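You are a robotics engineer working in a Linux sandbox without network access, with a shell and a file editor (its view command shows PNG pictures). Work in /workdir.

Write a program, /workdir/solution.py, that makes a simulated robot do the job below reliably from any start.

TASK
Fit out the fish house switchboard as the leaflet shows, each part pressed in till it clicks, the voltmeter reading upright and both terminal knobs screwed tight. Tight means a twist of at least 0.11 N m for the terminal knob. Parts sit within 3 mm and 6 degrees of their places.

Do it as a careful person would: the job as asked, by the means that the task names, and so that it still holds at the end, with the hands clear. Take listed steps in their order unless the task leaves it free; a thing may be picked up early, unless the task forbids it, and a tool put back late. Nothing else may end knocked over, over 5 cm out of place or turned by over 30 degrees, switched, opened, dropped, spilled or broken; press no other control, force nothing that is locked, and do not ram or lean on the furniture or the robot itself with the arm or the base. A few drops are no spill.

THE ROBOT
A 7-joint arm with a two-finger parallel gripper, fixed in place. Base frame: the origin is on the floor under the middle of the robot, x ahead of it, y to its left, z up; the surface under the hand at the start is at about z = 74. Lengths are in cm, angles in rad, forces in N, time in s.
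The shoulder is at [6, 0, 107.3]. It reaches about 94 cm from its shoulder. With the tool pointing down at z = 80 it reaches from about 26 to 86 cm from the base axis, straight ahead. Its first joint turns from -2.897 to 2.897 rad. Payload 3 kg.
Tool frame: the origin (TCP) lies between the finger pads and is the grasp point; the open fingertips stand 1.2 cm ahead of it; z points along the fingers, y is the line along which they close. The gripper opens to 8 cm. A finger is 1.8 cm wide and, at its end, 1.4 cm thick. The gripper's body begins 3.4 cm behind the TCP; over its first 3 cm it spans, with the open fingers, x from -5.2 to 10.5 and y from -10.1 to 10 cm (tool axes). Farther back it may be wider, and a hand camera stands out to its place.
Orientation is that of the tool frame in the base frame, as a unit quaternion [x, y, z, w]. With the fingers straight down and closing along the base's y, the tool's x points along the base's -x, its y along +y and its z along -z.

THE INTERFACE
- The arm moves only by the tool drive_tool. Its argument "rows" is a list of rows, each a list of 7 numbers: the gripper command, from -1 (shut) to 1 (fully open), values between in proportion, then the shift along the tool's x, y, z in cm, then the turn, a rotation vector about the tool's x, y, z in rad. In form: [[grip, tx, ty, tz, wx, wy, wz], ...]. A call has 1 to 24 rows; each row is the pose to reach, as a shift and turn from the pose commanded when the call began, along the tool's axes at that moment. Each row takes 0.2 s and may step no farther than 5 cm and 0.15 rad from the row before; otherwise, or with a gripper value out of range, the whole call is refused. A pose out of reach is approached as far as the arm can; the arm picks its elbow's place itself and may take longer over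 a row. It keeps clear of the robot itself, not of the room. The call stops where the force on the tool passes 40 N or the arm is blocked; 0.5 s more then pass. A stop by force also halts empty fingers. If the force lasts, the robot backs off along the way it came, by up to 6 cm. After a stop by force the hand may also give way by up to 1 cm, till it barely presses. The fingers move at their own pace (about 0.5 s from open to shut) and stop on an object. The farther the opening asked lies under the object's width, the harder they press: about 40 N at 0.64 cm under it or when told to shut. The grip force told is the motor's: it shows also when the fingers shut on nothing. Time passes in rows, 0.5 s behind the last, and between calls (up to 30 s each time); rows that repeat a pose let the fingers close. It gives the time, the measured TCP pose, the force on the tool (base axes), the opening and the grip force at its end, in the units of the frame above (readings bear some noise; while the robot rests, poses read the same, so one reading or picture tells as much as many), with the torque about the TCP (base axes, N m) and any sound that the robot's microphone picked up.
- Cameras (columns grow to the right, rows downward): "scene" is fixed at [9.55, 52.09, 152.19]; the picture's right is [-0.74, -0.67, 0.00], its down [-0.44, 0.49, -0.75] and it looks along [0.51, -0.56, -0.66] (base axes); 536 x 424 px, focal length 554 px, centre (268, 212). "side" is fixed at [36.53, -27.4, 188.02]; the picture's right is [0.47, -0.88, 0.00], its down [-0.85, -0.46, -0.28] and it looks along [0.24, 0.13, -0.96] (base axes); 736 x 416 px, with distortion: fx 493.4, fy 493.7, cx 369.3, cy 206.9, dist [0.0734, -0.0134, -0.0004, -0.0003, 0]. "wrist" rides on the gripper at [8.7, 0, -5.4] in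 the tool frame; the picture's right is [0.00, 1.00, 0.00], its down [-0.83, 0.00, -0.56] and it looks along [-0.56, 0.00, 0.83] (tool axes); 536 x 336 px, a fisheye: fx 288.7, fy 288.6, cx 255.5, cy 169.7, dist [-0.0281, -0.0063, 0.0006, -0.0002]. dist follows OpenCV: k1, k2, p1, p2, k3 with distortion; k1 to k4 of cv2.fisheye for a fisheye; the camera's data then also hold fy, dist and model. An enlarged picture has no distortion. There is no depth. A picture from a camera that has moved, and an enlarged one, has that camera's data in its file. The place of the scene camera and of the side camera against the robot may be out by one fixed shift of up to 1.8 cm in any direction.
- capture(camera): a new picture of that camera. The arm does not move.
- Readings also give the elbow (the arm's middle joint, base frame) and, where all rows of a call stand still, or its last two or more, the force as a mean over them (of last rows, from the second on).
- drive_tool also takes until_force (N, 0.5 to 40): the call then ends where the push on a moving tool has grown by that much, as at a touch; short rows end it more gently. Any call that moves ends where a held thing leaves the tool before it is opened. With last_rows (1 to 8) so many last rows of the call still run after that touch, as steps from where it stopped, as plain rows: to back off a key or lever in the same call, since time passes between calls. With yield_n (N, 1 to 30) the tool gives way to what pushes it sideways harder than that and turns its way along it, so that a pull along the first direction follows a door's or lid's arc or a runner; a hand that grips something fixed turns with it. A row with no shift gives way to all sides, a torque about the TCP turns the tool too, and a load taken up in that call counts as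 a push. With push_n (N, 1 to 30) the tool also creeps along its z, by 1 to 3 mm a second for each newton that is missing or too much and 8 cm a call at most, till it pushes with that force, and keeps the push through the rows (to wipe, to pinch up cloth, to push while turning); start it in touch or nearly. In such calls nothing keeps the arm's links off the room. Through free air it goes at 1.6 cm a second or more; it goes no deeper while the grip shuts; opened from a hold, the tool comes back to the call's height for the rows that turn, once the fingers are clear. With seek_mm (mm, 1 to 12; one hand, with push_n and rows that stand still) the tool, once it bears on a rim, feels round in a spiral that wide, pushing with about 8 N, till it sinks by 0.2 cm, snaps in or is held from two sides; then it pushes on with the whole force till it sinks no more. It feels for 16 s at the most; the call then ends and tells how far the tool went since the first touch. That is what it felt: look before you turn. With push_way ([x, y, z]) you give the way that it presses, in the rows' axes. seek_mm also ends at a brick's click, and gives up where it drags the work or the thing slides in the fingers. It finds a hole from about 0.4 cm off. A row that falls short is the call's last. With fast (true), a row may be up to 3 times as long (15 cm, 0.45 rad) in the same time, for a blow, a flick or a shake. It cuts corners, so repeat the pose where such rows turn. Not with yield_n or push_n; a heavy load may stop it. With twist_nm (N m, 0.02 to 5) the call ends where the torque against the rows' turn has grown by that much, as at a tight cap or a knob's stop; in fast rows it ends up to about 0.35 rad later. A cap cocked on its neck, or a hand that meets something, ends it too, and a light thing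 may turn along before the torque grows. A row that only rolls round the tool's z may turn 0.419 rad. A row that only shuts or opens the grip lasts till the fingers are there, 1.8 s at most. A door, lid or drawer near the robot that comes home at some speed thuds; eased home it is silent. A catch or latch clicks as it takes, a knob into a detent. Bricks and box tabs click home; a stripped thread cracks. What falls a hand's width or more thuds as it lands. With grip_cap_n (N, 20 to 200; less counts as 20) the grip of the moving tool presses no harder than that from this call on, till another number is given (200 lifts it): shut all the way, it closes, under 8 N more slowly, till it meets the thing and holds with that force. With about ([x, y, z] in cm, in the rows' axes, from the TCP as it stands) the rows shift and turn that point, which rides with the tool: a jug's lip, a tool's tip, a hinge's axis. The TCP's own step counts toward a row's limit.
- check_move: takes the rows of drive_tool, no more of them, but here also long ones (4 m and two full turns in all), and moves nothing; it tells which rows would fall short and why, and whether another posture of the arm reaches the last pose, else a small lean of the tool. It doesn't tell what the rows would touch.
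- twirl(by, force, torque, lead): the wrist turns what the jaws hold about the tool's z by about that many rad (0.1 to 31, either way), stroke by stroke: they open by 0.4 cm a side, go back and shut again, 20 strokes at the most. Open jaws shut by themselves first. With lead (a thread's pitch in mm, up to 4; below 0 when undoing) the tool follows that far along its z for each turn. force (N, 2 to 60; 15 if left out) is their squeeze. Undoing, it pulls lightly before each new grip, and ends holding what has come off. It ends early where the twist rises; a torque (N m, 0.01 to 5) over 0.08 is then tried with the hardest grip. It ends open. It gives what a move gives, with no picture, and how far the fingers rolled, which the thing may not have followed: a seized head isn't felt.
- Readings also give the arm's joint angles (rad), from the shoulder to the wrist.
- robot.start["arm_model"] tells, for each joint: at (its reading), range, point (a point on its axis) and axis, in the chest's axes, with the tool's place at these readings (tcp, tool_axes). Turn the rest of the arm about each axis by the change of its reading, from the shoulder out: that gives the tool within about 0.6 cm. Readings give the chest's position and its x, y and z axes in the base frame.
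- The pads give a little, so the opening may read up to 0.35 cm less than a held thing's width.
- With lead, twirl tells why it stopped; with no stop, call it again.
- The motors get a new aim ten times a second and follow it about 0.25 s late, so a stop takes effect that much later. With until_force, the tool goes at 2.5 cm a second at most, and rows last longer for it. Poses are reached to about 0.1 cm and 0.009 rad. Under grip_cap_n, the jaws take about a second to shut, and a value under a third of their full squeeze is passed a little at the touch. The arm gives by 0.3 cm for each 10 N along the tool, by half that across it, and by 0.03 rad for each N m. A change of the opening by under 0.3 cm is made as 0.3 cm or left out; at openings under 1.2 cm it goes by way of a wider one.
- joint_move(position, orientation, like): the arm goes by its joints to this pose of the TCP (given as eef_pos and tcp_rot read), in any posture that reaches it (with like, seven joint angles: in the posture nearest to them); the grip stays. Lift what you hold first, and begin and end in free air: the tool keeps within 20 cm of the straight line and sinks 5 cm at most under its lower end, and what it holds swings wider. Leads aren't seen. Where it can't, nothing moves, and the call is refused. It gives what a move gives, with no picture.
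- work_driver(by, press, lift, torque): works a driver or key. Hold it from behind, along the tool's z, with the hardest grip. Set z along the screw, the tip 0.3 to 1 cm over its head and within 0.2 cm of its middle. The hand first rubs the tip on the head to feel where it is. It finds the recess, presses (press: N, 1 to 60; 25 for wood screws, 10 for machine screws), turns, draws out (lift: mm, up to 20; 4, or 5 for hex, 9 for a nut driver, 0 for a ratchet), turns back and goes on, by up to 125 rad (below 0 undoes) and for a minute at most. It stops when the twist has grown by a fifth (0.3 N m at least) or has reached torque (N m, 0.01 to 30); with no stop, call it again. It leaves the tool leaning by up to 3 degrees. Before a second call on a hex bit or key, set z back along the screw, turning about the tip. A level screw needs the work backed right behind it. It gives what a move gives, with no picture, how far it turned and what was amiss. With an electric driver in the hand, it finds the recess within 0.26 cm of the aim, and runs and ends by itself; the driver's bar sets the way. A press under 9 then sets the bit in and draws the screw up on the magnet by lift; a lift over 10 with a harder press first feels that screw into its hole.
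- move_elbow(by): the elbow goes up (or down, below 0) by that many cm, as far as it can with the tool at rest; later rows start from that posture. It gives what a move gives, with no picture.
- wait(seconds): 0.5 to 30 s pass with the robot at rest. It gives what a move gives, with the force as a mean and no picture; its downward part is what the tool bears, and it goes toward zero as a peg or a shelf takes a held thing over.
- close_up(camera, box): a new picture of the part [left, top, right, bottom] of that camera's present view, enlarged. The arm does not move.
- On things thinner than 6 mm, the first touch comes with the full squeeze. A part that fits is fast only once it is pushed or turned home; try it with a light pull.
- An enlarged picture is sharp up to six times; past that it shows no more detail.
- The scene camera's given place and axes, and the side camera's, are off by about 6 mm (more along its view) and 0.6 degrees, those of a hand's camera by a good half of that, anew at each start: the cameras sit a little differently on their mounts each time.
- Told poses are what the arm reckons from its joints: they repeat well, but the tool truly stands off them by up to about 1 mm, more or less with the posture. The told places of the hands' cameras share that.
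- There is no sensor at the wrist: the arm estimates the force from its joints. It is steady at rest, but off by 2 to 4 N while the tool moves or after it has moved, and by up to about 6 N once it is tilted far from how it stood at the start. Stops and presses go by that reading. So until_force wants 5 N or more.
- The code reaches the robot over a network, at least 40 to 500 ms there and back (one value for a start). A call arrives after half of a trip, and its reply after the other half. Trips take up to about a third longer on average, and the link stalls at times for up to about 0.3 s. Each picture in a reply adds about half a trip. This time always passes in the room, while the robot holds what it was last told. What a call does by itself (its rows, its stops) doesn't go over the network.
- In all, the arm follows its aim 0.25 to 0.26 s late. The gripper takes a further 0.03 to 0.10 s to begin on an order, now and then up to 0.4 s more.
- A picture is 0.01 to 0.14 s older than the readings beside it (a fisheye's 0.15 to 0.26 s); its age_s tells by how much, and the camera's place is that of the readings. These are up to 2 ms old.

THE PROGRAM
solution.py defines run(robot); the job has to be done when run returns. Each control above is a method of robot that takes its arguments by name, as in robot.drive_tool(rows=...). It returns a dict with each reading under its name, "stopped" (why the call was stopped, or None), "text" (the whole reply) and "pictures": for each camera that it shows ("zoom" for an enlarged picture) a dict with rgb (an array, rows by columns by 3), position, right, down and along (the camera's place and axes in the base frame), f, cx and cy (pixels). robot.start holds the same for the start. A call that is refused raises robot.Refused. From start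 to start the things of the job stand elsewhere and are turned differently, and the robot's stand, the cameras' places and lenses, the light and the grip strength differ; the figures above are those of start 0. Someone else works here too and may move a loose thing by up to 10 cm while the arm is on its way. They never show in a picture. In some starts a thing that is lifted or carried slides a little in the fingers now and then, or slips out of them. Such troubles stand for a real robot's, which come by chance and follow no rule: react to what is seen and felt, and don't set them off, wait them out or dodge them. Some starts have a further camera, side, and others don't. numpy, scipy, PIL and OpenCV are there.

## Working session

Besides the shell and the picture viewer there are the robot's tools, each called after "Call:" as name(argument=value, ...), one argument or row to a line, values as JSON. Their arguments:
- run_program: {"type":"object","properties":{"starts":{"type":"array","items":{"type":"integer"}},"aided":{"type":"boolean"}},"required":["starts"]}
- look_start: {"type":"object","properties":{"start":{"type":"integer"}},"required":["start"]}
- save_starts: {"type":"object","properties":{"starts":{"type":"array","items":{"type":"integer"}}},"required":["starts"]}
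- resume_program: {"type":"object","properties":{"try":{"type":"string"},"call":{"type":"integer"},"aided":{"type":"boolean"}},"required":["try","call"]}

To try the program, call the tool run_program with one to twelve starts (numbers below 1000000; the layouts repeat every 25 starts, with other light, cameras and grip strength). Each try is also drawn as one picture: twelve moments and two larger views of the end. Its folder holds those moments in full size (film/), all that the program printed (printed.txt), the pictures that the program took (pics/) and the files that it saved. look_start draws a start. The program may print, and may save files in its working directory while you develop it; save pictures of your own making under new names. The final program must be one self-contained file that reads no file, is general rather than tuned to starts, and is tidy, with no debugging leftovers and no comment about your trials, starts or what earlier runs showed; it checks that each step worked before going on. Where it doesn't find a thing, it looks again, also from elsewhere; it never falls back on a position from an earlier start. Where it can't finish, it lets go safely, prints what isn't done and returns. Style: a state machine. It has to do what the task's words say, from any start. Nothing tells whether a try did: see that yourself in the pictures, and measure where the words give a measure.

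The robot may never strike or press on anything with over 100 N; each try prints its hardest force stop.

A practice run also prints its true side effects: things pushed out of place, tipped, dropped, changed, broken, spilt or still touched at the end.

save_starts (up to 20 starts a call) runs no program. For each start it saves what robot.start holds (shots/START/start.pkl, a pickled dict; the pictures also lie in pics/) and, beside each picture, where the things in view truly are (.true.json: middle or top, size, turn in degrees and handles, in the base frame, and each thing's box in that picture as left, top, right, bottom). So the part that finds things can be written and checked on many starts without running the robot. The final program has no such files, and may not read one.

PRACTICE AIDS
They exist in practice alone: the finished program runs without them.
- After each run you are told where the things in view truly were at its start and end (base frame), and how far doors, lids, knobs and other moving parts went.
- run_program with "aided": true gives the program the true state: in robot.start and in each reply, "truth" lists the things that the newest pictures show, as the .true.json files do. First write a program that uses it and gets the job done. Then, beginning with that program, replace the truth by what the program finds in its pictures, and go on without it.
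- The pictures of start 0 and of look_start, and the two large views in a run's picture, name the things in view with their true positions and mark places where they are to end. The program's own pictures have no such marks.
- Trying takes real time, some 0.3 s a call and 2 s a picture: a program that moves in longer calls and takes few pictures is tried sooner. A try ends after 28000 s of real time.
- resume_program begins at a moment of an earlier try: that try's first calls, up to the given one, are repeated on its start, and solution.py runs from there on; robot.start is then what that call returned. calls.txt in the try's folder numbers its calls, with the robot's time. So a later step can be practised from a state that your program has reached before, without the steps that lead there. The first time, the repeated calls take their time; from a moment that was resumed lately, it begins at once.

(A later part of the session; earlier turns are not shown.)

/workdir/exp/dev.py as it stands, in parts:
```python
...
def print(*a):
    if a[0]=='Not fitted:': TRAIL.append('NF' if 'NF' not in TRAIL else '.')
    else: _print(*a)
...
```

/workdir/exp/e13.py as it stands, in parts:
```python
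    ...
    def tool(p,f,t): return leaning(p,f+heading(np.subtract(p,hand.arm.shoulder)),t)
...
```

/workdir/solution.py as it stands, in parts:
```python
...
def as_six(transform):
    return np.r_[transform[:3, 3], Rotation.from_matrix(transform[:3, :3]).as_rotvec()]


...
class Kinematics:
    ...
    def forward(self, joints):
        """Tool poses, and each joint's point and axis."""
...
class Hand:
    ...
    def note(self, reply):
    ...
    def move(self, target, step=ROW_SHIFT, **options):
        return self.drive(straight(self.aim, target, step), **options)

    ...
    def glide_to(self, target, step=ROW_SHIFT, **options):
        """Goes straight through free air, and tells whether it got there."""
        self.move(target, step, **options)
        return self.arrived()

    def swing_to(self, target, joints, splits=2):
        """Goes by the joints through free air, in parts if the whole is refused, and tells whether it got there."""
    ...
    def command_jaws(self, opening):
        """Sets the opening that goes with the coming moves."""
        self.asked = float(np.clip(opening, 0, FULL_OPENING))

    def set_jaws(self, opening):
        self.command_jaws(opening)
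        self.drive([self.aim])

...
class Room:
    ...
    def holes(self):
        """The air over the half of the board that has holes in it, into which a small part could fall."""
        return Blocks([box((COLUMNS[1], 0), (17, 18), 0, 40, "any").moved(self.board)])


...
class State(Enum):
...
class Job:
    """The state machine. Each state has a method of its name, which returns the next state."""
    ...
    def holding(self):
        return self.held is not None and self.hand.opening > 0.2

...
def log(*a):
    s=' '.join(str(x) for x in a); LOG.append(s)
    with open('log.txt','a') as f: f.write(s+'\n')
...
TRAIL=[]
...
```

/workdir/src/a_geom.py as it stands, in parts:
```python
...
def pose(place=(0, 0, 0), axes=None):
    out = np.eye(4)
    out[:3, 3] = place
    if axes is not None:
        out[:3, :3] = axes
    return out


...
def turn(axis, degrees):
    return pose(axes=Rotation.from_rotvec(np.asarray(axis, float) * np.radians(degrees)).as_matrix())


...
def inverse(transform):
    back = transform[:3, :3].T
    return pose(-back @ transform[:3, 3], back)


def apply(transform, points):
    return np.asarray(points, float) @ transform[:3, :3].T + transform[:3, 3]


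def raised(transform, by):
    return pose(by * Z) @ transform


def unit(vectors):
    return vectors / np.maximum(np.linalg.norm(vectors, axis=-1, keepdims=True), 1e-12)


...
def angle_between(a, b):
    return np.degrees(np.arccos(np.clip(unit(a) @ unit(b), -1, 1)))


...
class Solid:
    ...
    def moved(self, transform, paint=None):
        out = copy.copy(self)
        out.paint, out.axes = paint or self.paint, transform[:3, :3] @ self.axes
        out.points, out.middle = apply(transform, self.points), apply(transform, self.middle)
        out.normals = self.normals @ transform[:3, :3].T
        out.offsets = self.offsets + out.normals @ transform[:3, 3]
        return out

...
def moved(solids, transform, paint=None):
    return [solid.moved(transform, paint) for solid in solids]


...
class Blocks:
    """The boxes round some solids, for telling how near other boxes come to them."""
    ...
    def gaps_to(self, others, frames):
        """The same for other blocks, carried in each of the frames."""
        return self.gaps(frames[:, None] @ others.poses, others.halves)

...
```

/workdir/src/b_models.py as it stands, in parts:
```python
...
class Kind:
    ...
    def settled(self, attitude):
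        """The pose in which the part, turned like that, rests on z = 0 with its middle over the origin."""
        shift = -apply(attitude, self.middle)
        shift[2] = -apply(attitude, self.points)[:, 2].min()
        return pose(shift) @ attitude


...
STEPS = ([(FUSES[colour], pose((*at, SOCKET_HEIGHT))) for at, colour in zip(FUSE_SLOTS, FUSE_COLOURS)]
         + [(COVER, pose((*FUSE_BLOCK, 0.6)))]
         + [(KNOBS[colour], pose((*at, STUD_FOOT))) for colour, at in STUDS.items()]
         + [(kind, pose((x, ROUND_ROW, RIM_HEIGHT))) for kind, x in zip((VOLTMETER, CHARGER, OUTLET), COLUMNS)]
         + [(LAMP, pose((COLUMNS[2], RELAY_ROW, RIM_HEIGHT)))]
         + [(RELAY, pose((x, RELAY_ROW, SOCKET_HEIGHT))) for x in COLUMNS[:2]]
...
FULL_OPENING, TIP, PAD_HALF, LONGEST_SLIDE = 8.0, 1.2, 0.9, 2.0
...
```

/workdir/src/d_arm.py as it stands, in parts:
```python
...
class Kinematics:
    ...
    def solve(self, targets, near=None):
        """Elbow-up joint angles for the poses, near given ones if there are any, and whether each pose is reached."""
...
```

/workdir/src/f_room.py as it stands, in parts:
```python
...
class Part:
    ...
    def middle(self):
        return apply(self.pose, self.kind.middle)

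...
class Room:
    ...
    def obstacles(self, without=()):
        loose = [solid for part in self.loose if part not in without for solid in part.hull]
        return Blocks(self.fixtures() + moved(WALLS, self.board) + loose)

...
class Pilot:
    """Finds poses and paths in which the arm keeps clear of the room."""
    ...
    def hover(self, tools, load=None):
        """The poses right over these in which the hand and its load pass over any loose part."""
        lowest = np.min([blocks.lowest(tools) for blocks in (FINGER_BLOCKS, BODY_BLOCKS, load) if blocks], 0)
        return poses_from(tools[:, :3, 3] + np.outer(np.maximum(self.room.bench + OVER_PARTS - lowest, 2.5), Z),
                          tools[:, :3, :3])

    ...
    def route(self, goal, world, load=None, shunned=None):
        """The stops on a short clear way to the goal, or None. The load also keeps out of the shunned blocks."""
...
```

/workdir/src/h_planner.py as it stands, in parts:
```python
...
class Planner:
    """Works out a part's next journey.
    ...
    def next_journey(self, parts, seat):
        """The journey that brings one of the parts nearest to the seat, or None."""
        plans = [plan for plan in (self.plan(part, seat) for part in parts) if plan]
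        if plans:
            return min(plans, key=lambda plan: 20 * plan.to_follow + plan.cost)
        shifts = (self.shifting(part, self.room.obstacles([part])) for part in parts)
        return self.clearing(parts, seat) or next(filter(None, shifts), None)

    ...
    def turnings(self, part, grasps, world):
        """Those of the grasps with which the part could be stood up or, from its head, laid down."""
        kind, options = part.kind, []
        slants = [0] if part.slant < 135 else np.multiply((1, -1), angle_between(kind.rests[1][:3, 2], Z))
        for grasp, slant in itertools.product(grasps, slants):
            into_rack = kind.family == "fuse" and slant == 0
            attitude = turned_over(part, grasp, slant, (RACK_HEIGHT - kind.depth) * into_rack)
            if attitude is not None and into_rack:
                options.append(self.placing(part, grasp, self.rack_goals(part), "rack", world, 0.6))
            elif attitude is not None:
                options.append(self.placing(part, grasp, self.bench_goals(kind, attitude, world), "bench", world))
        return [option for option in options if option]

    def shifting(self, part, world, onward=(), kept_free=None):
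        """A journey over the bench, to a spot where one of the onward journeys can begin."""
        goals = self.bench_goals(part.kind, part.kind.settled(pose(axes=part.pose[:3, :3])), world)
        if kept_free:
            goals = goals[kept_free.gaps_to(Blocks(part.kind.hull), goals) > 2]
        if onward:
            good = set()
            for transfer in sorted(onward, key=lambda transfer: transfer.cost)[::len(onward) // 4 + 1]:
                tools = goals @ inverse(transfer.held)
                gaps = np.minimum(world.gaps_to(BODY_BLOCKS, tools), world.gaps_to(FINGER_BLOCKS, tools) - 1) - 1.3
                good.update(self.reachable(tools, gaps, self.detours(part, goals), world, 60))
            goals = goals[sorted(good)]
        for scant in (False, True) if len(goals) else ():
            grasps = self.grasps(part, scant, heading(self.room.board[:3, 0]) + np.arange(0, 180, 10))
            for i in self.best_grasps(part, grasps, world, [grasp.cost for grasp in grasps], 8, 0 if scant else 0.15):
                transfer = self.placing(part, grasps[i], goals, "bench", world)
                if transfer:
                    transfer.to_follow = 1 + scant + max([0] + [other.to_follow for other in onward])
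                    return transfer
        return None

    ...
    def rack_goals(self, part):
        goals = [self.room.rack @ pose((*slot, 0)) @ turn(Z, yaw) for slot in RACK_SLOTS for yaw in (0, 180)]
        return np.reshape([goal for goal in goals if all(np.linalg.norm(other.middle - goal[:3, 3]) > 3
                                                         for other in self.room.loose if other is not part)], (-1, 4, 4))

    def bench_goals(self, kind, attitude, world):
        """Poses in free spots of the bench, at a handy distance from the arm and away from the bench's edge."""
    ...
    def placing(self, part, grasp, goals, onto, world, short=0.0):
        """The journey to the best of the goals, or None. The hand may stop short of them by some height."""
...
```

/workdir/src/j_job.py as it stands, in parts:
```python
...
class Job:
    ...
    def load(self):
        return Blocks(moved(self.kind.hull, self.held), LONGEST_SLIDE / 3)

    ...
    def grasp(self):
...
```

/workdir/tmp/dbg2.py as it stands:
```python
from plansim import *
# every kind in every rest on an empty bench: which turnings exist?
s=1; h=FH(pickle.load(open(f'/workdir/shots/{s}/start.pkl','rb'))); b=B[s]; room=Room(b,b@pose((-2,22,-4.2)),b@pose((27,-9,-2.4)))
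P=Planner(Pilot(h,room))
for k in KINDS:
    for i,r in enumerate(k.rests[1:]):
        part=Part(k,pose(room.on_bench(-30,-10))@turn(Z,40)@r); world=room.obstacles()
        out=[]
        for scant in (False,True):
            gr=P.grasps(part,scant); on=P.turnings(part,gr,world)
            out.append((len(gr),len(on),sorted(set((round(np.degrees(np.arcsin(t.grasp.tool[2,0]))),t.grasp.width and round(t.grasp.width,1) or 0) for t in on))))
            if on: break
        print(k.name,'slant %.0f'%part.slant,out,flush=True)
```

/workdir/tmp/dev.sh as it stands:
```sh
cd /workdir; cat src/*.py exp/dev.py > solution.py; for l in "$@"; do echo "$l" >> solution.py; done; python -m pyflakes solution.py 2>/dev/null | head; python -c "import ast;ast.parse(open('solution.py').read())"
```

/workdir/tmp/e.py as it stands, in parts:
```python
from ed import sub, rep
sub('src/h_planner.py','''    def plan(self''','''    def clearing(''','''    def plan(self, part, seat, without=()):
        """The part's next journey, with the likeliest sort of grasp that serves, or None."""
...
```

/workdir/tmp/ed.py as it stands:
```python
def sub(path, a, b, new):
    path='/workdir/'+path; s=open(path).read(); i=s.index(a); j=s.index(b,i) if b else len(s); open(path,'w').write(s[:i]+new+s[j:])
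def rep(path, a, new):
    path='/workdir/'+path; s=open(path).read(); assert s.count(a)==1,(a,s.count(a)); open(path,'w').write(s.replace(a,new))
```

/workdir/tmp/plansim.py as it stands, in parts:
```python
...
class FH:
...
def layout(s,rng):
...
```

```bash
cd /workdir/tmp && OMP_NUM_THREADS=1 python dbg2.py | grep -vE "^(yellow|blue|black|USB|power|red rocker)" | cut -c1-220; cat > dropsim.py <<'E'
from plansim import *
def to_rest(kind,P,floor):
    p=Part(kind,P)
    if p.is_at_rest: return p
    want=min((angle_between(r[:3,2],Z) for r in kind.rests),key=lambda s:abs(s-p.slant)); ax=unit(np.cross(Z,P[:3,2]))
    return Part(kind,pose((*p.middle[:2],floor))@kind.settled(turn(ax,want-p.slant)@pose(axes=P[:3,:3])))
def case(seed,mode):
    rng=np.random.default_rng(seed); s=seed%25; room=layout(s,rng); k=rng.integers(18); 
    for kind,seat in STEPS[:k]:
        p=next(p for p in room.loose if p.kind is kind); room.loose.remove(p); room.fitted.append(Part(kind,room.board@seat))
    kind,seat=STEPS[k]; seat=room.board@seat
    for p in [p for p in room.loose if p.kind is kind][1:]: room.loose.remove(p)
    p=next(p for p in room.loose if p.kind is kind); room.loose.remove(p); world=room.obstacles()
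    for _ in range(3000):
        r=kind.rests[rng.integers(len(kind.rests)) if kind.family!='cover' else 0]
        if mode=='board': at=apply(room.board,(rng.uniform(-14,14),rng.uniform(-9,9),0.0))
        else: at=p.middle+rng.uniform(0,1)*(seat[:3,3]-p.middle)+rng.normal(0,5,3); at[2]=room.bench
        P=pose(at)@turn(Z,rng.uniform(0,360))@r; q=Part(kind,P)
        g=world.gaps_to(Blocks(kind.solids),raised(P,0.25 if mode=='board' else 0)[None])[0]
        if g>0.02 and np.linalg.norm(at[:2]-(6,0))<86 and (mode!='wall' or g<0.6): break
    else: return None
    room.loose.append(q); return s,room,kind,seat,q
def run(seed,mode):
    c=case(seed,mode)
    if c is None: return
    s,room,kind,seat,q=c
    h=FH(pickle.load(open(f'/workdir/shots/{s}/start.pkl','rb'))); pi=Pilot(h,room); pl=Planner(pi); w=''; t0=time.process_time()
    def go(T,world,load=None):
        p=pi.route(T,world,load); h.aim=T; h.joints=h.arm.solve(T)[0][0]; return '' if p else 'NOROUTE'
    for n in range(10):
        t=pl.next_journey([p for p in room.loose if p.kind is kind],seat)
        if not t: w+='FAIL'; break
        w+=('C' if t.part.kind is not kind else '')+t.onto[:2]+'%d'%round(np.degrees(np.arcsin(t.grasp.tool[2,0])))+('~' if t.grasp.width is None else '')
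        h.opening=t.grasp.opening; w+=go(pi.hover(t.grasp.tool[None])[0],room.obstacles()); h.aim=t.grasp.tool
        room.loose.remove(t.part); load=Blocks(moved(t.part.kind.hull,t.held),LONGEST_SLIDE/3); T=t.goal@inverse(t.held); h.opening=t.grasp.width or t.grasp.opening-1.3
        h.aim=pi.hover(h.aim[None],load)[0]; h.joints=h.arm.solve(h.aim)[0][0]
        w+=go(raised(T,t.part.kind.entry+2) if t.onto!='bench' else pi.hover(T[None],load)[0],room.obstacles(),load); h.aim=pi.hover(raised(T,3)[None])[0]
        if t.onto=='board': break
        p=to_rest(t.part.kind,t.goal,room.bench) if t.onto=='bench' else Part(t.part.kind,t.goal); room.loose.append(p); pl.tried.append(p.middle); w+='>%.0f '%p.slant
    else: w+='LOOP'
    print(seed,mode,kind.name,'sl%.0f'%q.slant,apply(inverse(room.board),q.middle)[:2].round(1),'r%.0f'%np.linalg.norm(q.middle[:2]-(6,0)),w,'cpu %.0f'%(time.process_time()-t0),flush=True)
if __name__=='__main__':
    for seed in range(int(sys.argv[2]),int(sys.argv[3])): run(seed,sys.argv[1])
E
export OMP_NUM_THREADS=1; (timeout 500 python dropsim.py bench 0 70 > ds_bench.txt 2>&1 &); timeout 500 python dropsim.py wall 100 170 > ds_wall.txt 2>&1; sleep 5; wc -l ds_bench.txt ds_wall.txt; grep -E "FAIL|LOOP|NOROUTE|Error" ds_bench.txt ds_wall.txt
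```

```text
red fuse slant 89 [(24, 1, [(50, 1.9)])]
red fuse slant 90 [(24, 0, []), (266, 4, [(-24, 0.5), (50, 0.5)])]
red fuse slant 180 [(48, 18, [(-24, 0.5), (-12, 0.5), (32, 0.5), (44, 0.5), (44, 1.9), (47, 0.5), (47, 1.9), (50, 0.5), (50, 1.9)])]
fuse cover slant 90 [(0, 0, []), (0, 0, [])]
fuse cover slant 90 [(1, 1, [(50, 5.7)])]
red knob slant 90 [(24, 6, [(-24, 2.0), (-12, 2.0), (32, 2.0), (44, 2.0), (47, 2.0), (50, 2.0)])]
red knob slant 180 [(288, 144, [(-24, 2.0), (-12, 2.0), (32, 2.0), (44, 2.0), (47, 2.0), (50, 2.0)])]
voltmeter slant 81 [(24, 4, [(-24, 3.6), (44, 3.6), (47, 3.6), (50, 3.6)])]
voltmeter slant 180 [(288, 120, [(-24, 3.6), (-12, 3.6), (44, 3.6), (47, 3.6), (50, 3.6)])]
lamp slant 81 [(24, 4, [(-24, 3.6), (44, 3.6), (47, 3.6), (50, 3.6)])]
relay slant 90 [(48, 2, [(-24, 2.8), (50, 2.8)])]
relay slant 90 [(48, 2, [(-24, 2.8), (50, 2.8)])]
relay slant 180 [(96, 56, [(-24, 2.8), (-12, 2.8), (-6, 2.8), (32, 2.8), (44, 2.8), (47, 2.8), (50, 2.8)])]
green rocker slant 83 [(24, 3, [(-24, 3.5), (47, 3.5), (50, 3.5)])]
green rocker slant 83 [(24, 3, [(-24, 2.4), (47, 2.4), (50, 2.4)])]
green rocker slant 180 [(48, 20, [(-24, 2.4), (-24, 3.5), (-12, 2.4), (32, 2.4), (44, 2.4), (44, 3.5), (47, 2.4), (47, 3.5), (50, 2.4), (50, 3.5)])]
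  70 ds_bench.txt
  70 ds_wall.txt
 140 total
ds_bench.txt:28 bench fuse cover sl0 [12.3 13.7] r71 FAIL cpu 10
ds_bench.txt:69 bench voltmeter sl81 [-9.8 13. ] r86 FAIL cpu 31
ds_wall.txt:109 wall fuse cover sl0 [18.7  9.2] r74 FAIL cpu 12
ds_wall.txt:130 wall red fuse sl180 [ 11.7 -10.3] r46 FAIL cpu 138
```

```bash
cd /workdir/tmp && cut -c1-150 ds_wall.txt | head -70
```

```text
100 wall relay sl90 [-17.3  -7.9] r50 be12~>90 be-24>0 bo0 cpu 1
101 wall lamp sl81 [-6.9 15.2] r77 be0>81 be-24>0 bo0 cpu 2
102 wall green rocker sl0 [-3.1 11.9] r79 be6~>0 bo0 cpu 1
103 wall yellow fuse sl89 [19.  -7.2] r51 be0~>89 ra50>0 bo0 cpu 1
104 wall relay sl180 [-13.  -11.7] r58 be0~>180 be-6>90 be50>0 bo0 cpu 10
105 wall yellow fuse sl0 [25.4 20.7] r77 be0>0 bo0 cpu 1
106 wall relay sl0 [ 4.1 16.2] r75 be-6~>0 bo0 cpu 2
107 wall blue fuse sl180 [ 17.8 -17.2] r47 be6~>180 be44>90 be-24>90 ra50>0 bo0 cpu 5
108 wall red fuse sl180 [15.9 -5.4] r53 be6~>180 be-12>90 be0>90 ra-24>0 bo0 cpu 5
109 wall fuse cover sl0 [18.7  9.2] r74 FAIL cpu 12
110 wall relay sl180 [ -3.4 -12.1] r47 be6~>180 be44>90 be50>0 bo0 cpu 10
111 wall black knob sl90 [16.1 17.5] r77 be-6~>90 be32>0 bo0 cpu 3
112 wall lamp sl81 [-18.5   3.1] r63 be0~>81 be50>0 bo0 cpu 2
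113 wall blue rocker sl0 [ -7.9 -16.5] r52 be0>0 bo0 cpu 1
114 wall power outlet sl0 [-20.7  10.1] r78 bo0 cpu 0
115 wall power outlet sl81 [-24.   -1.5] r76 be0~>81 be-24>0 bo0 cpu 2
116 wall voltmeter sl180 [-18.1  -3.7] r55 be44>81 be47>0 bo0 cpu 10
117 wall green rocker sl83 [-11.  -11.7] r47 be6~>83 be-24>0 bo0 cpu 1
118 wall USB charger sl81 [-21.3 -23.2] r41 be6~>81 be47>0 bo0 cpu 1
119 wall red rocker sl83 [  3.9 -11.9] r57 be0~>83 be50>0 bo0 cpu 1
120 wall blue fuse sl0 [  7.8 -10.5] r56 be0~>0 bo0 cpu 2
121 wall voltmeter sl0 [-17.3  13.9] r76 bo0 cpu 0
122 wall fuse cover sl0 [  4.4 -22.8] r36 be12>0 bo0 cpu 1
123 wall black knob sl180 [  3.4 -11.2] r54 be0>180 be-12>90 be-12>0 bo0 cpu 24
124 wall yellow fuse sl180 [20.7 -4.6] r56 be0~>180 be32>90 ra-24>0 bo0 cpu 4
125 wall green rocker sl180 [ -9.1 -11.2] r46 be6~>180 be44>83 be50>0 bo0 cpu 4
126 wall relay sl0 [  6.  -11.4] r49 be0~>0 bo0 cpu 2
127 wall red fuse sl90 [ 12.2 -10.7] r54 be0~>90 ra50>0 bo0 cpu 2
128 wall red rocker sl0 [-16.6  -4.8] r61 bo0 cpu 0
129 wall red fuse sl0 [  3.5 -10.2] r52 be0>0 bo0 cpu 2
130 wall red fuse sl180 [ 11.7 -10.3] r46 FAIL cpu 138
131 wall yellow fuse sl90 [  2.4 -10.3] r49 be0~>90 ra50>0 bo0 cpu 2
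132 wall red fuse sl0 [10.8 10.5] r71 be0~>0 bo0 cpu 2
133 wall voltmeter sl180 [-16.8  12.1] r75 be6>180 be44>81 be47>0 bo0 cpu 19
134 wall blue rocker sl0 [ -7.9 -11.5] r46 be6~>0 bo0 cpu 1
135 wall relay sl0 [-18.6  -1.1] r58 bo0 cpu 0
136 wall lamp sl81 [-23.3   6.3] r68 be12~>81 be-24>0 bo0 cpu 2
137 wall power outlet sl180 [ 3.1 15.5] r74 be-6>180 be-12>81 be6>81 be-24>0 bo0 cpu 21
138 wall red fuse sl0 [18.4  1.9] r64 bo0 cpu 0
139 wall red rocker sl83 [-19.5  -0.5] r68 be0~>83 be-24>0 bo0 cpu 2
140 wall red fuse sl89 [30.2 -3.9] r59 be0~>89 ra50>0 bo0 cpu 1
141 wall lamp sl81 [-15.6  11.4] r69 be6~>81 be47>0 bo0 cpu 2
142 wall yellow fuse sl180 [  8.9 -14.1] r49 be6~>180 be-24>90 ra50>0 bo0 cpu 4
143 wall blue fuse sl90 [18.2 -1.4] r62 be0~>90 ra-24>0 bo0 cpu 1
144 wall black knob sl90 [18.5  1.5] r67 be0~>90 be-12>0 bo0 cpu 2
145 wall yellow fuse sl89 [16.6  8.8] r73 be12~>89 ra50>0 bo0 cpu 1
146 wall yellow fuse sl89 [26.8  7.3] r68 be0~>89 ra50>0 bo0 cpu 1
147 wall power outlet sl180 [-17.4   5.3] r69 be18~>180 be-12>81 be6>81 be-24>0 bo0 cpu 22
148 wall relay sl90 [  2.9 -11.9] r53 be0>90 be50>0 bo0 cpu 1
149 wall blue fuse sl89 [18.   2.9] r64 be12~>89 ra50>0 bo0 cpu 1
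150 wall blue fuse sl90 [ 10.2 -10.5] r51 be0~>90 ra50>0 bo0 cpu 2
151 wall voltmeter sl180 [-20.2  10.5] r76 be-24>81 be-24>0 bo0 cpu 11
152 wall yellow fuse sl180 [31.5 -4.1] r62 be0~>180 be32>90 ra-24>0 bo0 cpu 4
153 wall blue fuse sl180 [ 13.5 -10.8] r47 be6~>180 be32>90 ra-24>0 bo0 cpu 5
154 wall USB charger sl81 [-17.6   4.4] r74 be18~>81 be-24>0 bo0 cpu 2
155 wall blue rocker sl0 [-12.1 -12. ] r53 be0~>0 bo0 cpu 1
156 wall lamp sl81 [-18.1  -8.7] r56 be0~>81 be47>0 bo0 cpu 2
157 wall yellow fuse sl180 [16.   8.4] r70 be0~>180 be-12>90 be6>90 ra50>0 bo0 cpu 6
158 wall yellow fuse sl90 [19.1 -7.4] r51 be6>90 ra50>0 bo0 cpu 1
159 wall yellow fuse sl0 [18.4  0. ] r66 be0~>0 bo0 cpu 1
160 wall yellow fuse sl89 [21.3  0.8] r68 be0~>89 ra50>0 bo0 cpu 1
161 wall blue fuse sl180 [  4.7 -11. ] r47 be6~>180 be32>90 ra50>0 bo0 cpu 6
162 wall voltmeter sl81 [-14.3  14.9] r74 be-6~>81 be-24>0 bo0 cpu 2
163 wall power outlet sl81 [-18.1   7.5] r78 be0~>81 be-24>0 bo0 cpu 2
164 wall red rocker sl0 [-12.6 -11.7] r55 be0~>0 bo0 cpu 1
165 wall blue fuse sl0 [ 13.2 -16.9] r46 be-24~>0 bo0 cpu 1
166 wall red fuse sl180 [15.9 -8. ] r52 be0>180 be44>90 ra50>0 bo0 cpu 5
167 wall red fuse sl180 [16.4  3.9] r68 be0~>180 be32>90 be0>90 ra50>0 bo0 cpu 6
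168 wall voltmeter sl81 [-21.5  12.3] r75 be0~>81 be44>0 bo0 cpu 2
169 wall relay sl90 [-16.8  -5.6] r74 be0~>90 be-24>0 bo0 cpu 2
```

```bash
cd /workdir/tmp && cat > e1.py <<'E'
from ed import sub, rep
sub('src/h_planner.py','            if attitude is not None and into_rack:','    def shifting(self','''            if attitude is None:
                continue
            option = (self.placing(part, grasp, self.rack_goals(part), "rack", world, 0.6) if into_rack
                      else self.placing(part, grasp, self.bench_goals(kind, attitude, world), "bench", world))
            if option:
                on_edge = kind.family == "fuse" and abs(attitude[2, 0]) > 0.7
                option.cost += grasp.cost + abs(abs(slant) - angle_between(attitude[:3, 2], Z)) / 5 + 10 * on_edge
                options.append(option)
        return options

''')
E
python e1.py; cat ../exp/dev.py; export OMP_NUM_THREADS=1; (timeout 500 python dropsim.py board 200 240 > ds_a.txt 2>&1 &); timeout 500 python dropsim.py board 240 280 > ds_b.txt 2>&1; sleep 20; cat ds_a.txt ds_b.txt | cut -c1-120
```

```text
# ================= dev harness =================
import pickle, time, io, traceback, os
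np.set_printoptions(precision=2,suppress=True,linewidth=200)
LOG=[]; DEV={'calls':0,'pics':0,'views':[],'t':0}
def log(*a):
    s=' '.join(str(x) for x in a); LOG.append(s)
    with open('log.txt','a') as f: f.write(s+'\n')
class Pk(pickle.Pickler):
    def persistent_id(s,o):
        if isinstance(o,Kind): return ('kind',KINDS.index(o))
        if isinstance(o,Spy): return ('robot',0)
        if isinstance(o,type) and globals().get(o.__name__) is o and o.__module__==Job.__module__: return ('cls',o.__name__)
def unpk(path,robot):
    class U(pickle.Unpickler):
        def persistent_load(s,p): return KINDS[p[1]] if p[0]=='kind' else robot if p[0]=='robot' else globals()[p[1]]
    return U(open(path,'rb')).load()
class Spy:
    def __init__(s,r): s.r=r; s.start=r.start; s.Refused=r.Refused
    def __getattr__(s,n):
        def call(**k):
            try: r=getattr(s.r,n)(**k)
            except s.r.Refused as e: log('   REFUSED',n,e,str(k)[:300]); raise
            DEV['calls']+=1; DEV['t']=r.get('time_s',DEV['t'])
            if 'truth' in r: DEV['truth']=r['truth']
            if n=='drive_tool': DEV['last']='%d%s'%(len(k['rows']),'u' if 'until_force' in k else '')
            return r
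        return call
def wrap(cls,name,after):
    old=getattr(cls,name) if cls else globals()[name]
    def new(*a,**k):
        out=old(*a,**k); after(out,*a,**k); return out
    if cls: setattr(cls,name,new)
    else: globals()[name]=new
_drive=Hand.drive
def drive(h,path,**o):
    path=list(path); out=_drive(h,path,**o); r=h.reply
    log('   c%d t%.0f rows %s'%(DEV['calls'],r['time_s'],DEV.get('last')),'at',h.pose[:3,3],'err',h.pose[:3,3]-path[-1][:3,3],'%.1f'%np.degrees(np.linalg.norm(as_six(inverse(path[-1])@h.pose)[3:])),'F',h.force,'w',h.opening,*(['M',np.array(r['ft_torque'])] if h.force[2]>8 else []),r.get('heard',''),'STOP '+out if out else '')
    return out
Hand.drive=drive
def _look(v,h,*a,**k):
    DEV['views'].append((DEV['calls'],None,v.f,v.centre,v.told,v.opening,h.lens.seating,h.lens.gains)); v.n=DEV['pics']; DEV['pics']+=1
    log('   c%d look v%d'%(DEV['calls'],v.n),*a)
wrap(Hand,'look',_look)
wrap(Hand,'twirl',lambda o,h,*a: log('   c%d twirl'%DEV['calls'],h.pose[:3,3],o,{k:v for k,v in h.reply.items() if k in('fingers rolled','strokes','heard','ft_torque')}))
def pdesc(p): return None if p is None else '%s %s sl%.0f y%.0f'%(p.kind.name,p.middle,p.slant,heading(p.pose[:3,2] if 20<p.slant<160 else p.pose[:3,0]))
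wrap(None,'recognise',lambda o,v,room,m,*a: log('    recognise at',m,'->',pdesc(o)))
wrap(None,'calibrate',lambda o,l,room,*a: log('    cal',as_six(l.seating)*[1,1,1,57,57,57],room.board[:3,3],round(heading(room.board[:3,0]),2),round(o,2)))
wrap(None,'find_leaflet',lambda o,v,room: log('    leaflet',None if o is None else ((inverse(room.board)@o)[:3,3],round(heading((inverse(room.board)@o)[:3,0]),1))))
def _settle(o,v,k,g,*a): DEV['settle']=o[1]
wrap(None,'settle',_settle)
wrap(Scout,'look_again',lambda o,s,p: log('    look_again',pdesc(p),'->',pdesc(o),'%.2f'%DEV['settle']))
wrap(None,'seen_in_hand',lambda o,v,k,h: log('    in hand',apply(o[0],k.middle)-apply(h,k.middle),np.degrees(as_six(o[0]@inverse(h))[3:]),'%.2f'%o[1]))
def _refine(o,solids,views,g,*a,**k):
    if solids is BOARD or solids is RACK: log('    %s fit'%('board' if solids is BOARD else 'rack'),o[1].values[:3],'%.2f'%np.degrees(o[1].values[5]),'%.2f len %.0f'%(o[1].support,o[1].length),o[0][:3,3])
wrap(None,'refine',_refine)
wrap(Pilot,'route',lambda o,p,g,*a: o is None and log('    NO ROUTE to',g[:3,3]))
def _probe(o,j,tool,offs): log('    probe ->',o,(inverse(j.transfer.goal)[:3,:3]@(j.hand.pose-tool)[:3,3]))
wrap(Job,'probe',_probe)
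def _swing(o,h,t,q,*a): log('   c%d t%.0f swing'%(DEV['calls'],h.reply['time_s']),'at',h.pose[:3,3],'err',h.pose[:3,3]-t[:3,3],'q',h.joints.round(1),'dq %.2f'%np.abs(q-h.joints).max(),'w',h.opening,h.reply.get('heard',''),h.reply['stopped'] or '')
wrap(Hand,'swing_to',_swing)
def _press(o,j): log('    press ->',o.name)
wrap(Job,'press',_press)
TRAIL=[]
class Stop(Exception): pass
def spy_state(st):
    name=st.name.lower(); old=getattr(Job,name)
    def new(j):
        if st in (State.CHOOSE,State.SURVEY) or st in SAVE_AT:
            r=j.hand.reply; j.hand.reply={k:v for k,v in r.items() if k!='pictures'}
            with open('st_%04d_%s.pkl'%(DEV['calls'],name),'wb') as f: Pk(f).dump((j,st.name))
            pickle.dump(DEV['views'],open('views.pkl','wb'))
        if st is State.CHOOSE and len(j.room.fitted)>=STOP_AFTER: raise Stop
        log('%s c%d t%.0f cpu%.0f'%(st.name,DEV['calls'],DEV['t'],time.process_time()))
        out=old(j)
        if st is State.CHOOSE and j.transfer and out is State.APPROACH:
            t=j.transfer; log('  >>',len(j.room.fitted),pdesc(t.part),'->',t.onto,t.goal[:3,3],'tilt %.0f'%np.degrees(np.arcsin(t.grasp.tool[2,0])),'width',t.grasp.width)
        if st is State.CHECK: TRAIL.append('[%d]'%len(j.room.fitted) if j.is_fast else 'LOOSE@%d'%DEV['calls'])
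        if st is State.CARRY: TRAIL.append(j.transfer.onto[:2])
        if out in (State.PUT_BACK,State.RECOVER,State.PRESS_ON_TOP) or (out is State.FINISH and len(j.room.fitted)<18) or (out is State.SURVEY and st not in (State.SURVEY,State.CALIBRATE)): TRAIL.append('%s>%s@%d'%(st.name,out.name,DEV['calls']))
        return out
    setattr(Job,name,new)
SAVE_AT=(State.ALIGN,State.APPROACH,State.SCREW); STOP_AFTER=99; FIRST=0; RESUME=None
for st in State:
    if st is not State.DONE: spy_state(st)
_print=print
def print(*a):
    if a[0]=='Not fitted:': TRAIL.append('NF' if 'NF' not in TRAIL else '.')
    else: _print(*a)
def run(robot):
    spy=Spy(robot); t0=time.time()
    STEPS[:]=STEPS[FIRST:]+STEPS[:FIRST]
    try:
        if RESUME:
            job,st=unpk(RESUME,spy); DEV['calls']=int(RESUME.split('st_')[-1][:4]); job.run(State[st])
        else: Job(spy).run()
    except Stop: pass
    except Exception: print(traceback.format_exc()[-400:]); log(traceback.format_exc())
    pickle.dump(DEV['views'],open('views.pkl','wb'))
    import re
    print(re.sub(r'(?:(?:be|ra|bo) )+',lambda m:str(len(m[0])//3) ,' '.join(TRAIL)).replace('] ',']')); print('calls',DEV['calls'],'pics',DEV['pics'],'t',DEV['t'],'cpu %.0f real %.0f'%(time.process_time(),time.time()-t0))
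200 board green rocker sl180 [-12.8  -4.1] r53 be47>83 be50>0 bo0 cpu 3
201 board blue fuse sl89 [-11.5  -5.2] r58 be6>89 ra50>0 bo0 cpu 1
202 board black knob sl90 [-2.7  7.9] r75 be-12>0 bo0 cpu 1
203 board fuse cover sl0 [0.4 2.4] r62 bo0 cpu 0
204 board fuse cover sl0 [-6.4  8.5] r73 bo0 cpu 0
205 board lamp sl0 [7.  8.9] r66 bo0 cpu 1
206 board blue fuse sl180 [10.1  2.3] r62 be0~>180 be44>90 be0>90 ra50>0 bo0 cpu 5
207 board fuse cover sl0 [ 1.  -7.9] r51 bo0 cpu 0
208 board relay sl0 [2.8 7.4] r66 bo0 cpu 0
209 board relay sl0 [ 0.6 -6.7] r53 bo0 cpu 0
210 board red fuse sl89 [-1.1  5.6] r65 be44>89 ra50>0 bo0 cpu 1
211 board fuse cover sl0 [-2.3  7.2] r65 bo0 cpu 0
212 board blue rocker sl180 [ 3.8 -4.7] r54 be-24>83 be12>83 be-24>0 bo0 cpu 3
213 board black knob sl180 [-5.4  8.6] r74 be-24>90 be18>90 be-12>0 bo0 cpu 15
214 board blue rocker sl83 [-7.  -6.1] r57 be0~>83 be50>0 bo0 cpu 2
215 board relay sl90 [-7.6 -5.1] r64 be50>0 bo0 cpu 1
216 board relay sl0 [-9.  -8.7] r48 bo0 cpu 0
217 board yellow fuse sl89 [-0.2 -8. ] r52 be-6>89 ra50>0 bo0 cpu 1
218 board yellow fuse sl0 [ 4.9 -1.8] r58 be0~>0 bo0 cpu 1
219 board fuse cover sl0 [-10.2   7.3] r81 be-6>0 bo0 cpu 1
220 board blue fuse sl180 [-6.6  6. ] r76 be-24>90 be12>90 ra-24>0 bo0 cpu 3
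221 board blue fuse sl180 [-1.8 -2.7] r56 be44>90 be-12>90 ra50>0 bo0 cpu 3
222 board red fuse sl90 [13.  -4.8] r54 be0~>90 ra-24>0 bo0 cpu 1
223 board red fuse sl180 [ 0.7 -0. ] r65 be-24>90 be0>90 ra50>0 bo0 cpu 3
224 board green rocker sl0 [-11.   -7.3] r58 bo0 cpu 0
225 board fuse cover sl0 [1.3 6.6] r65 bo0 cpu 0
226 board fuse cover sl0 [-12.6  -8.2] r56 bo0 cpu 0
227 board blue rocker sl83 [-3.1 -3.4] r64 be0~>83 be-24>0 bo0 cpu 2
228 board power outlet sl180 [3.4 4. ] r63 be44>81 be-12>81 be47>0 bo0 cpu 12
229 board red fuse sl89 [-7.2  8.6] r73 be6>89 ra50>0 bo0 cpu 1
230 board relay sl180 [-4.8 -7.6] r54 be44>90 be-24>0 bo0 cpu 5
231 board red fuse sl90 [-6.7  6.5] r67 ra-24>0 bo0 cpu 0
232 board black knob sl90 [-9.4 -4.7] r54 be0>90 be-12>0 bo0 cpu 2
233 board blue rocker sl83 [-0.7 -7.1] r52 be0>83 be50>0 bo0 cpu 2
240 board red fuse sl89 [1.6 2.7] r68 be44>89 ra50>0 bo0 cpu 1
241 board voltmeter sl180 [-4.  -3.9] r52 be-24>81 be12>81 be47>0 bo0 cpu 12
242 board yellow fuse sl180 [-1.  -2.9] r57 be44>90 be-24>90 ra50>0 bo0 cpu 2
243 board red fuse sl90 [12.5  2. ] r63 be0~>90 ra50>0 bo0 cpu 1
244 board relay sl90 [-1.7 -3.9] r67 be0~>90 be50>0 bo0 cpu 1
245 board USB charger sl0 [-2.1 -1.5] r68 bo0 cpu 0
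246 board red fuse sl89 [-3.9 -8.4] r51 ra50>0 bo0 cpu 0
247 board blue rocker sl180 [ 2.3 -6.6] r53 be-24>83 be18>83 be-24>0 bo0 cpu 3
248 board blue fuse sl180 [3.2 0.2] r65 be-12>90 be0>90 ra-24>0 bo0 cpu 3
249 board yellow fuse sl0 [-4.4 -5.8] r57 bo0 cpu 0
250 board red rocker sl180 [ 0.2 -8. ] r51 be-24>83 be12>83 be-24>0 bo0 cpu 4
251 board red rocker sl0 [-12.8  -2.9] r61 bo0 cpu 0
252 board lamp sl81 [-11.5  -8.5] r63 be47>0 bo0 cpu 1
253 board yellow fuse sl180 [-0.5  2.9] r62 be44>90 be-12>90 ra50>0 bo0 cpu 2
254 board voltmeter sl81 [-8.9  7.7] r73 be-24>0 bo0 cpu 1
255 board relay sl90 [3.5 3.5] r61 be0~>90 be50>0 bo0 cpu 1
256 board red rocker sl0 [ 1.8 -8.2] r51 bo0 cpu 0
257 board red rocker sl180 [ 0.4 -5.4] r53 be32>83 be50>0 bo0 cpu 3
258 board blue fuse sl180 [-13.7  -8.2] r55 be44>90 be-6>90 ra50>0 bo0 cpu 2
259 board black knob sl90 [-7.5 -8.7] r49 be47>0 bo0 cpu 1
260 board red fuse sl89 [-0.2  2.7] r62 be44>89 ra50>0 bo0 cpu 1
261 board blue fuse sl90 [-2.8  8.7] r67 ra50>0 bo0 cpu 0
262 board lamp sl0 [-1.7  1.4] r60 bo0 cpu 1
263 board lamp sl0 [ 1.3 -8.2] r56 bo0 cpu 1
264 board relay sl90 [-2.8 -8.4] r54 be-24>0 bo0 cpu 1
265 board yellow fuse sl0 [-2.8 -2.3] r65 bo0 cpu 0
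266 board red fuse sl0 [0.3 2.6] r59 bo0 cpu 0
267 board green rocker sl83 [ 4.7 -7. ] r54 be0~>83 be-24>0 bo0 cpu 2
268 board red rocker sl83 [ 2.9 -8.6] r51 be0>83 be-24>0 bo0 cpu 2
269 board yellow fuse sl90 [-9.  -4.1] r70 ra-24>0 bo0 cpu 0
270 board yellow fuse sl0 [-5.9 -6. ] r65 bo0 cpu 0
271 board yellow fuse sl180 [-0.8 -6.4] r52 be44>90 ra50>0 bo0 cpu 2
272 board black knob sl90 [-5.4 -7.4] r53 be47>0 bo0 cpu 1
273 board red fuse sl89 [-1.2 -2.9] r63 be44>89 ra50>0 bo0 cpu 1
274 board relay sl90 [-10.8  -6.5] r59 be-24>0 bo0 cpu 1
275 board blue fuse sl89 [-6.4 -6.4] r51 be-6~>89 ra50>0 bo0 cpu 1
276 board yellow fuse sl89 [ 5.3 -2.6] r58 be0~>89 ra50>0 bo0 cpu 1
277 board black knob sl0 [ 2.5 -8. ] r58 bo0 cpu 1
278 board blue rocker sl180 [-2.9 -8.1] r52 be50>83 be-6>83 be50>0 bo0 cpu 3
279 board relay sl90 [-13.9  -3.5] r65 be0~>90 be50>0 bo0 cpu 1
```

```bash
cd /workdir && cat > exp/drop.py <<'E'

# ---- practice only: open the jaws somewhere on the way, to exercise the recovery
DROP=0.4; DROPPED=set(); RNG=[None]
_carry=Job.carry
def carry(j):
    hand,t=j.hand,j.transfer; key=len(j.room.fitted)+SKIPPED[0]; rng=RNG[0]
    if key in DROPPED or rng.random()>DROP: return _carry(j)
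    hand.move(j.pilot.hover(hand.aim[None],j.load)[0])
    if not j.holding(): return _carry(j)
    tool=t.goal@inverse(j.held)
    over=j.pilot.hover(tool[None],j.load)[0] if t.onto=='bench' else raised(tool,j.kind.entry+LONGEST_SLIDE)
    stops=j.pilot.route(over,j.room.obstacles(),j.load,j.room.holes() if j.kind.family in('fuse','knob') else None)
    if not stops: return _carry(j)
    DROPPED.add(key)
    if stops[0][0][2,3]>hand.aim[2,3]: hand.glide_to(stops[0][0])
    n=rng.integers(len(stops)-1)
    if n: hand.swing_to(*stops[1])
    a,b=stops[n][1],stops[n+1][1]; f=rng.uniform(0.02,0.8); q=a+f*(b-a); T=hand.arm.forward(np.array([q,b]))[0]
    hand.swing_to(T[0],q)
    d=T[1][:3,3]-T[0][:3,3]; d=unit(d)*min(np.linalg.norm(d),9)/3
    rows=[[g,*as_six(inverse(hand.aim)@pose(k*d)@hand.aim).tolist()] for k,g in((1,-1),(2,-1),(3,rng.choice([0.3,1.0]) if j.kind.family in('fuse','knob') else 1.0))]
    hand.note(j.robot.drive_tool(rows=rows)); hand.aim=hand.pose; hand.command_jaws(8); hand.set_jaws(8); j.held=None
    log('  DROP c%d'%DEV['calls'],j.kind.name,hand.pose[:3,3],'board',apply(inverse(j.room.board),hand.pose[:3,3]),hand.reply.get('heard','')); TRAIL.append('D%d'%DEV['calls'])
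    return State.RECOVER
Job.carry=carry
SKIPPED=[0]
_run=Job.run
def jrun(j,state=State.FIND_BOARD):
    RNG[0]=np.random.default_rng(int(abs(j.hand.joints@[1e5,2e5,3e5,4e5,5e5,6e5,7e5]))+int(j.robot.start['pictures']['wrist']['rgb'].sum()))
    while True:
        _run(j,state)
        if j.room is None or len(j.room.fitted)>=len(STEPS) or SKIPPED[0]>=3: break
        TRAIL[:]=[t for t in TRAIL if t not in('NF','.')]+['SKIP:'+STEPS[len(j.room.fitted)][0].name]
        del STEPS[len(j.room.fitted)]; SKIPPED[0]+=1; j.journeys=j.searches=0; j.scout.leads=[]; state=State.CHOOSE
Job.run=jrun
E
sh tmp/dev.sh "FIRST=7" && cat exp/drop.py >> solution.py; python -c "import ast;ast.parse(open('/workdir/solution.py').read())"
```

```text
(no output)
```

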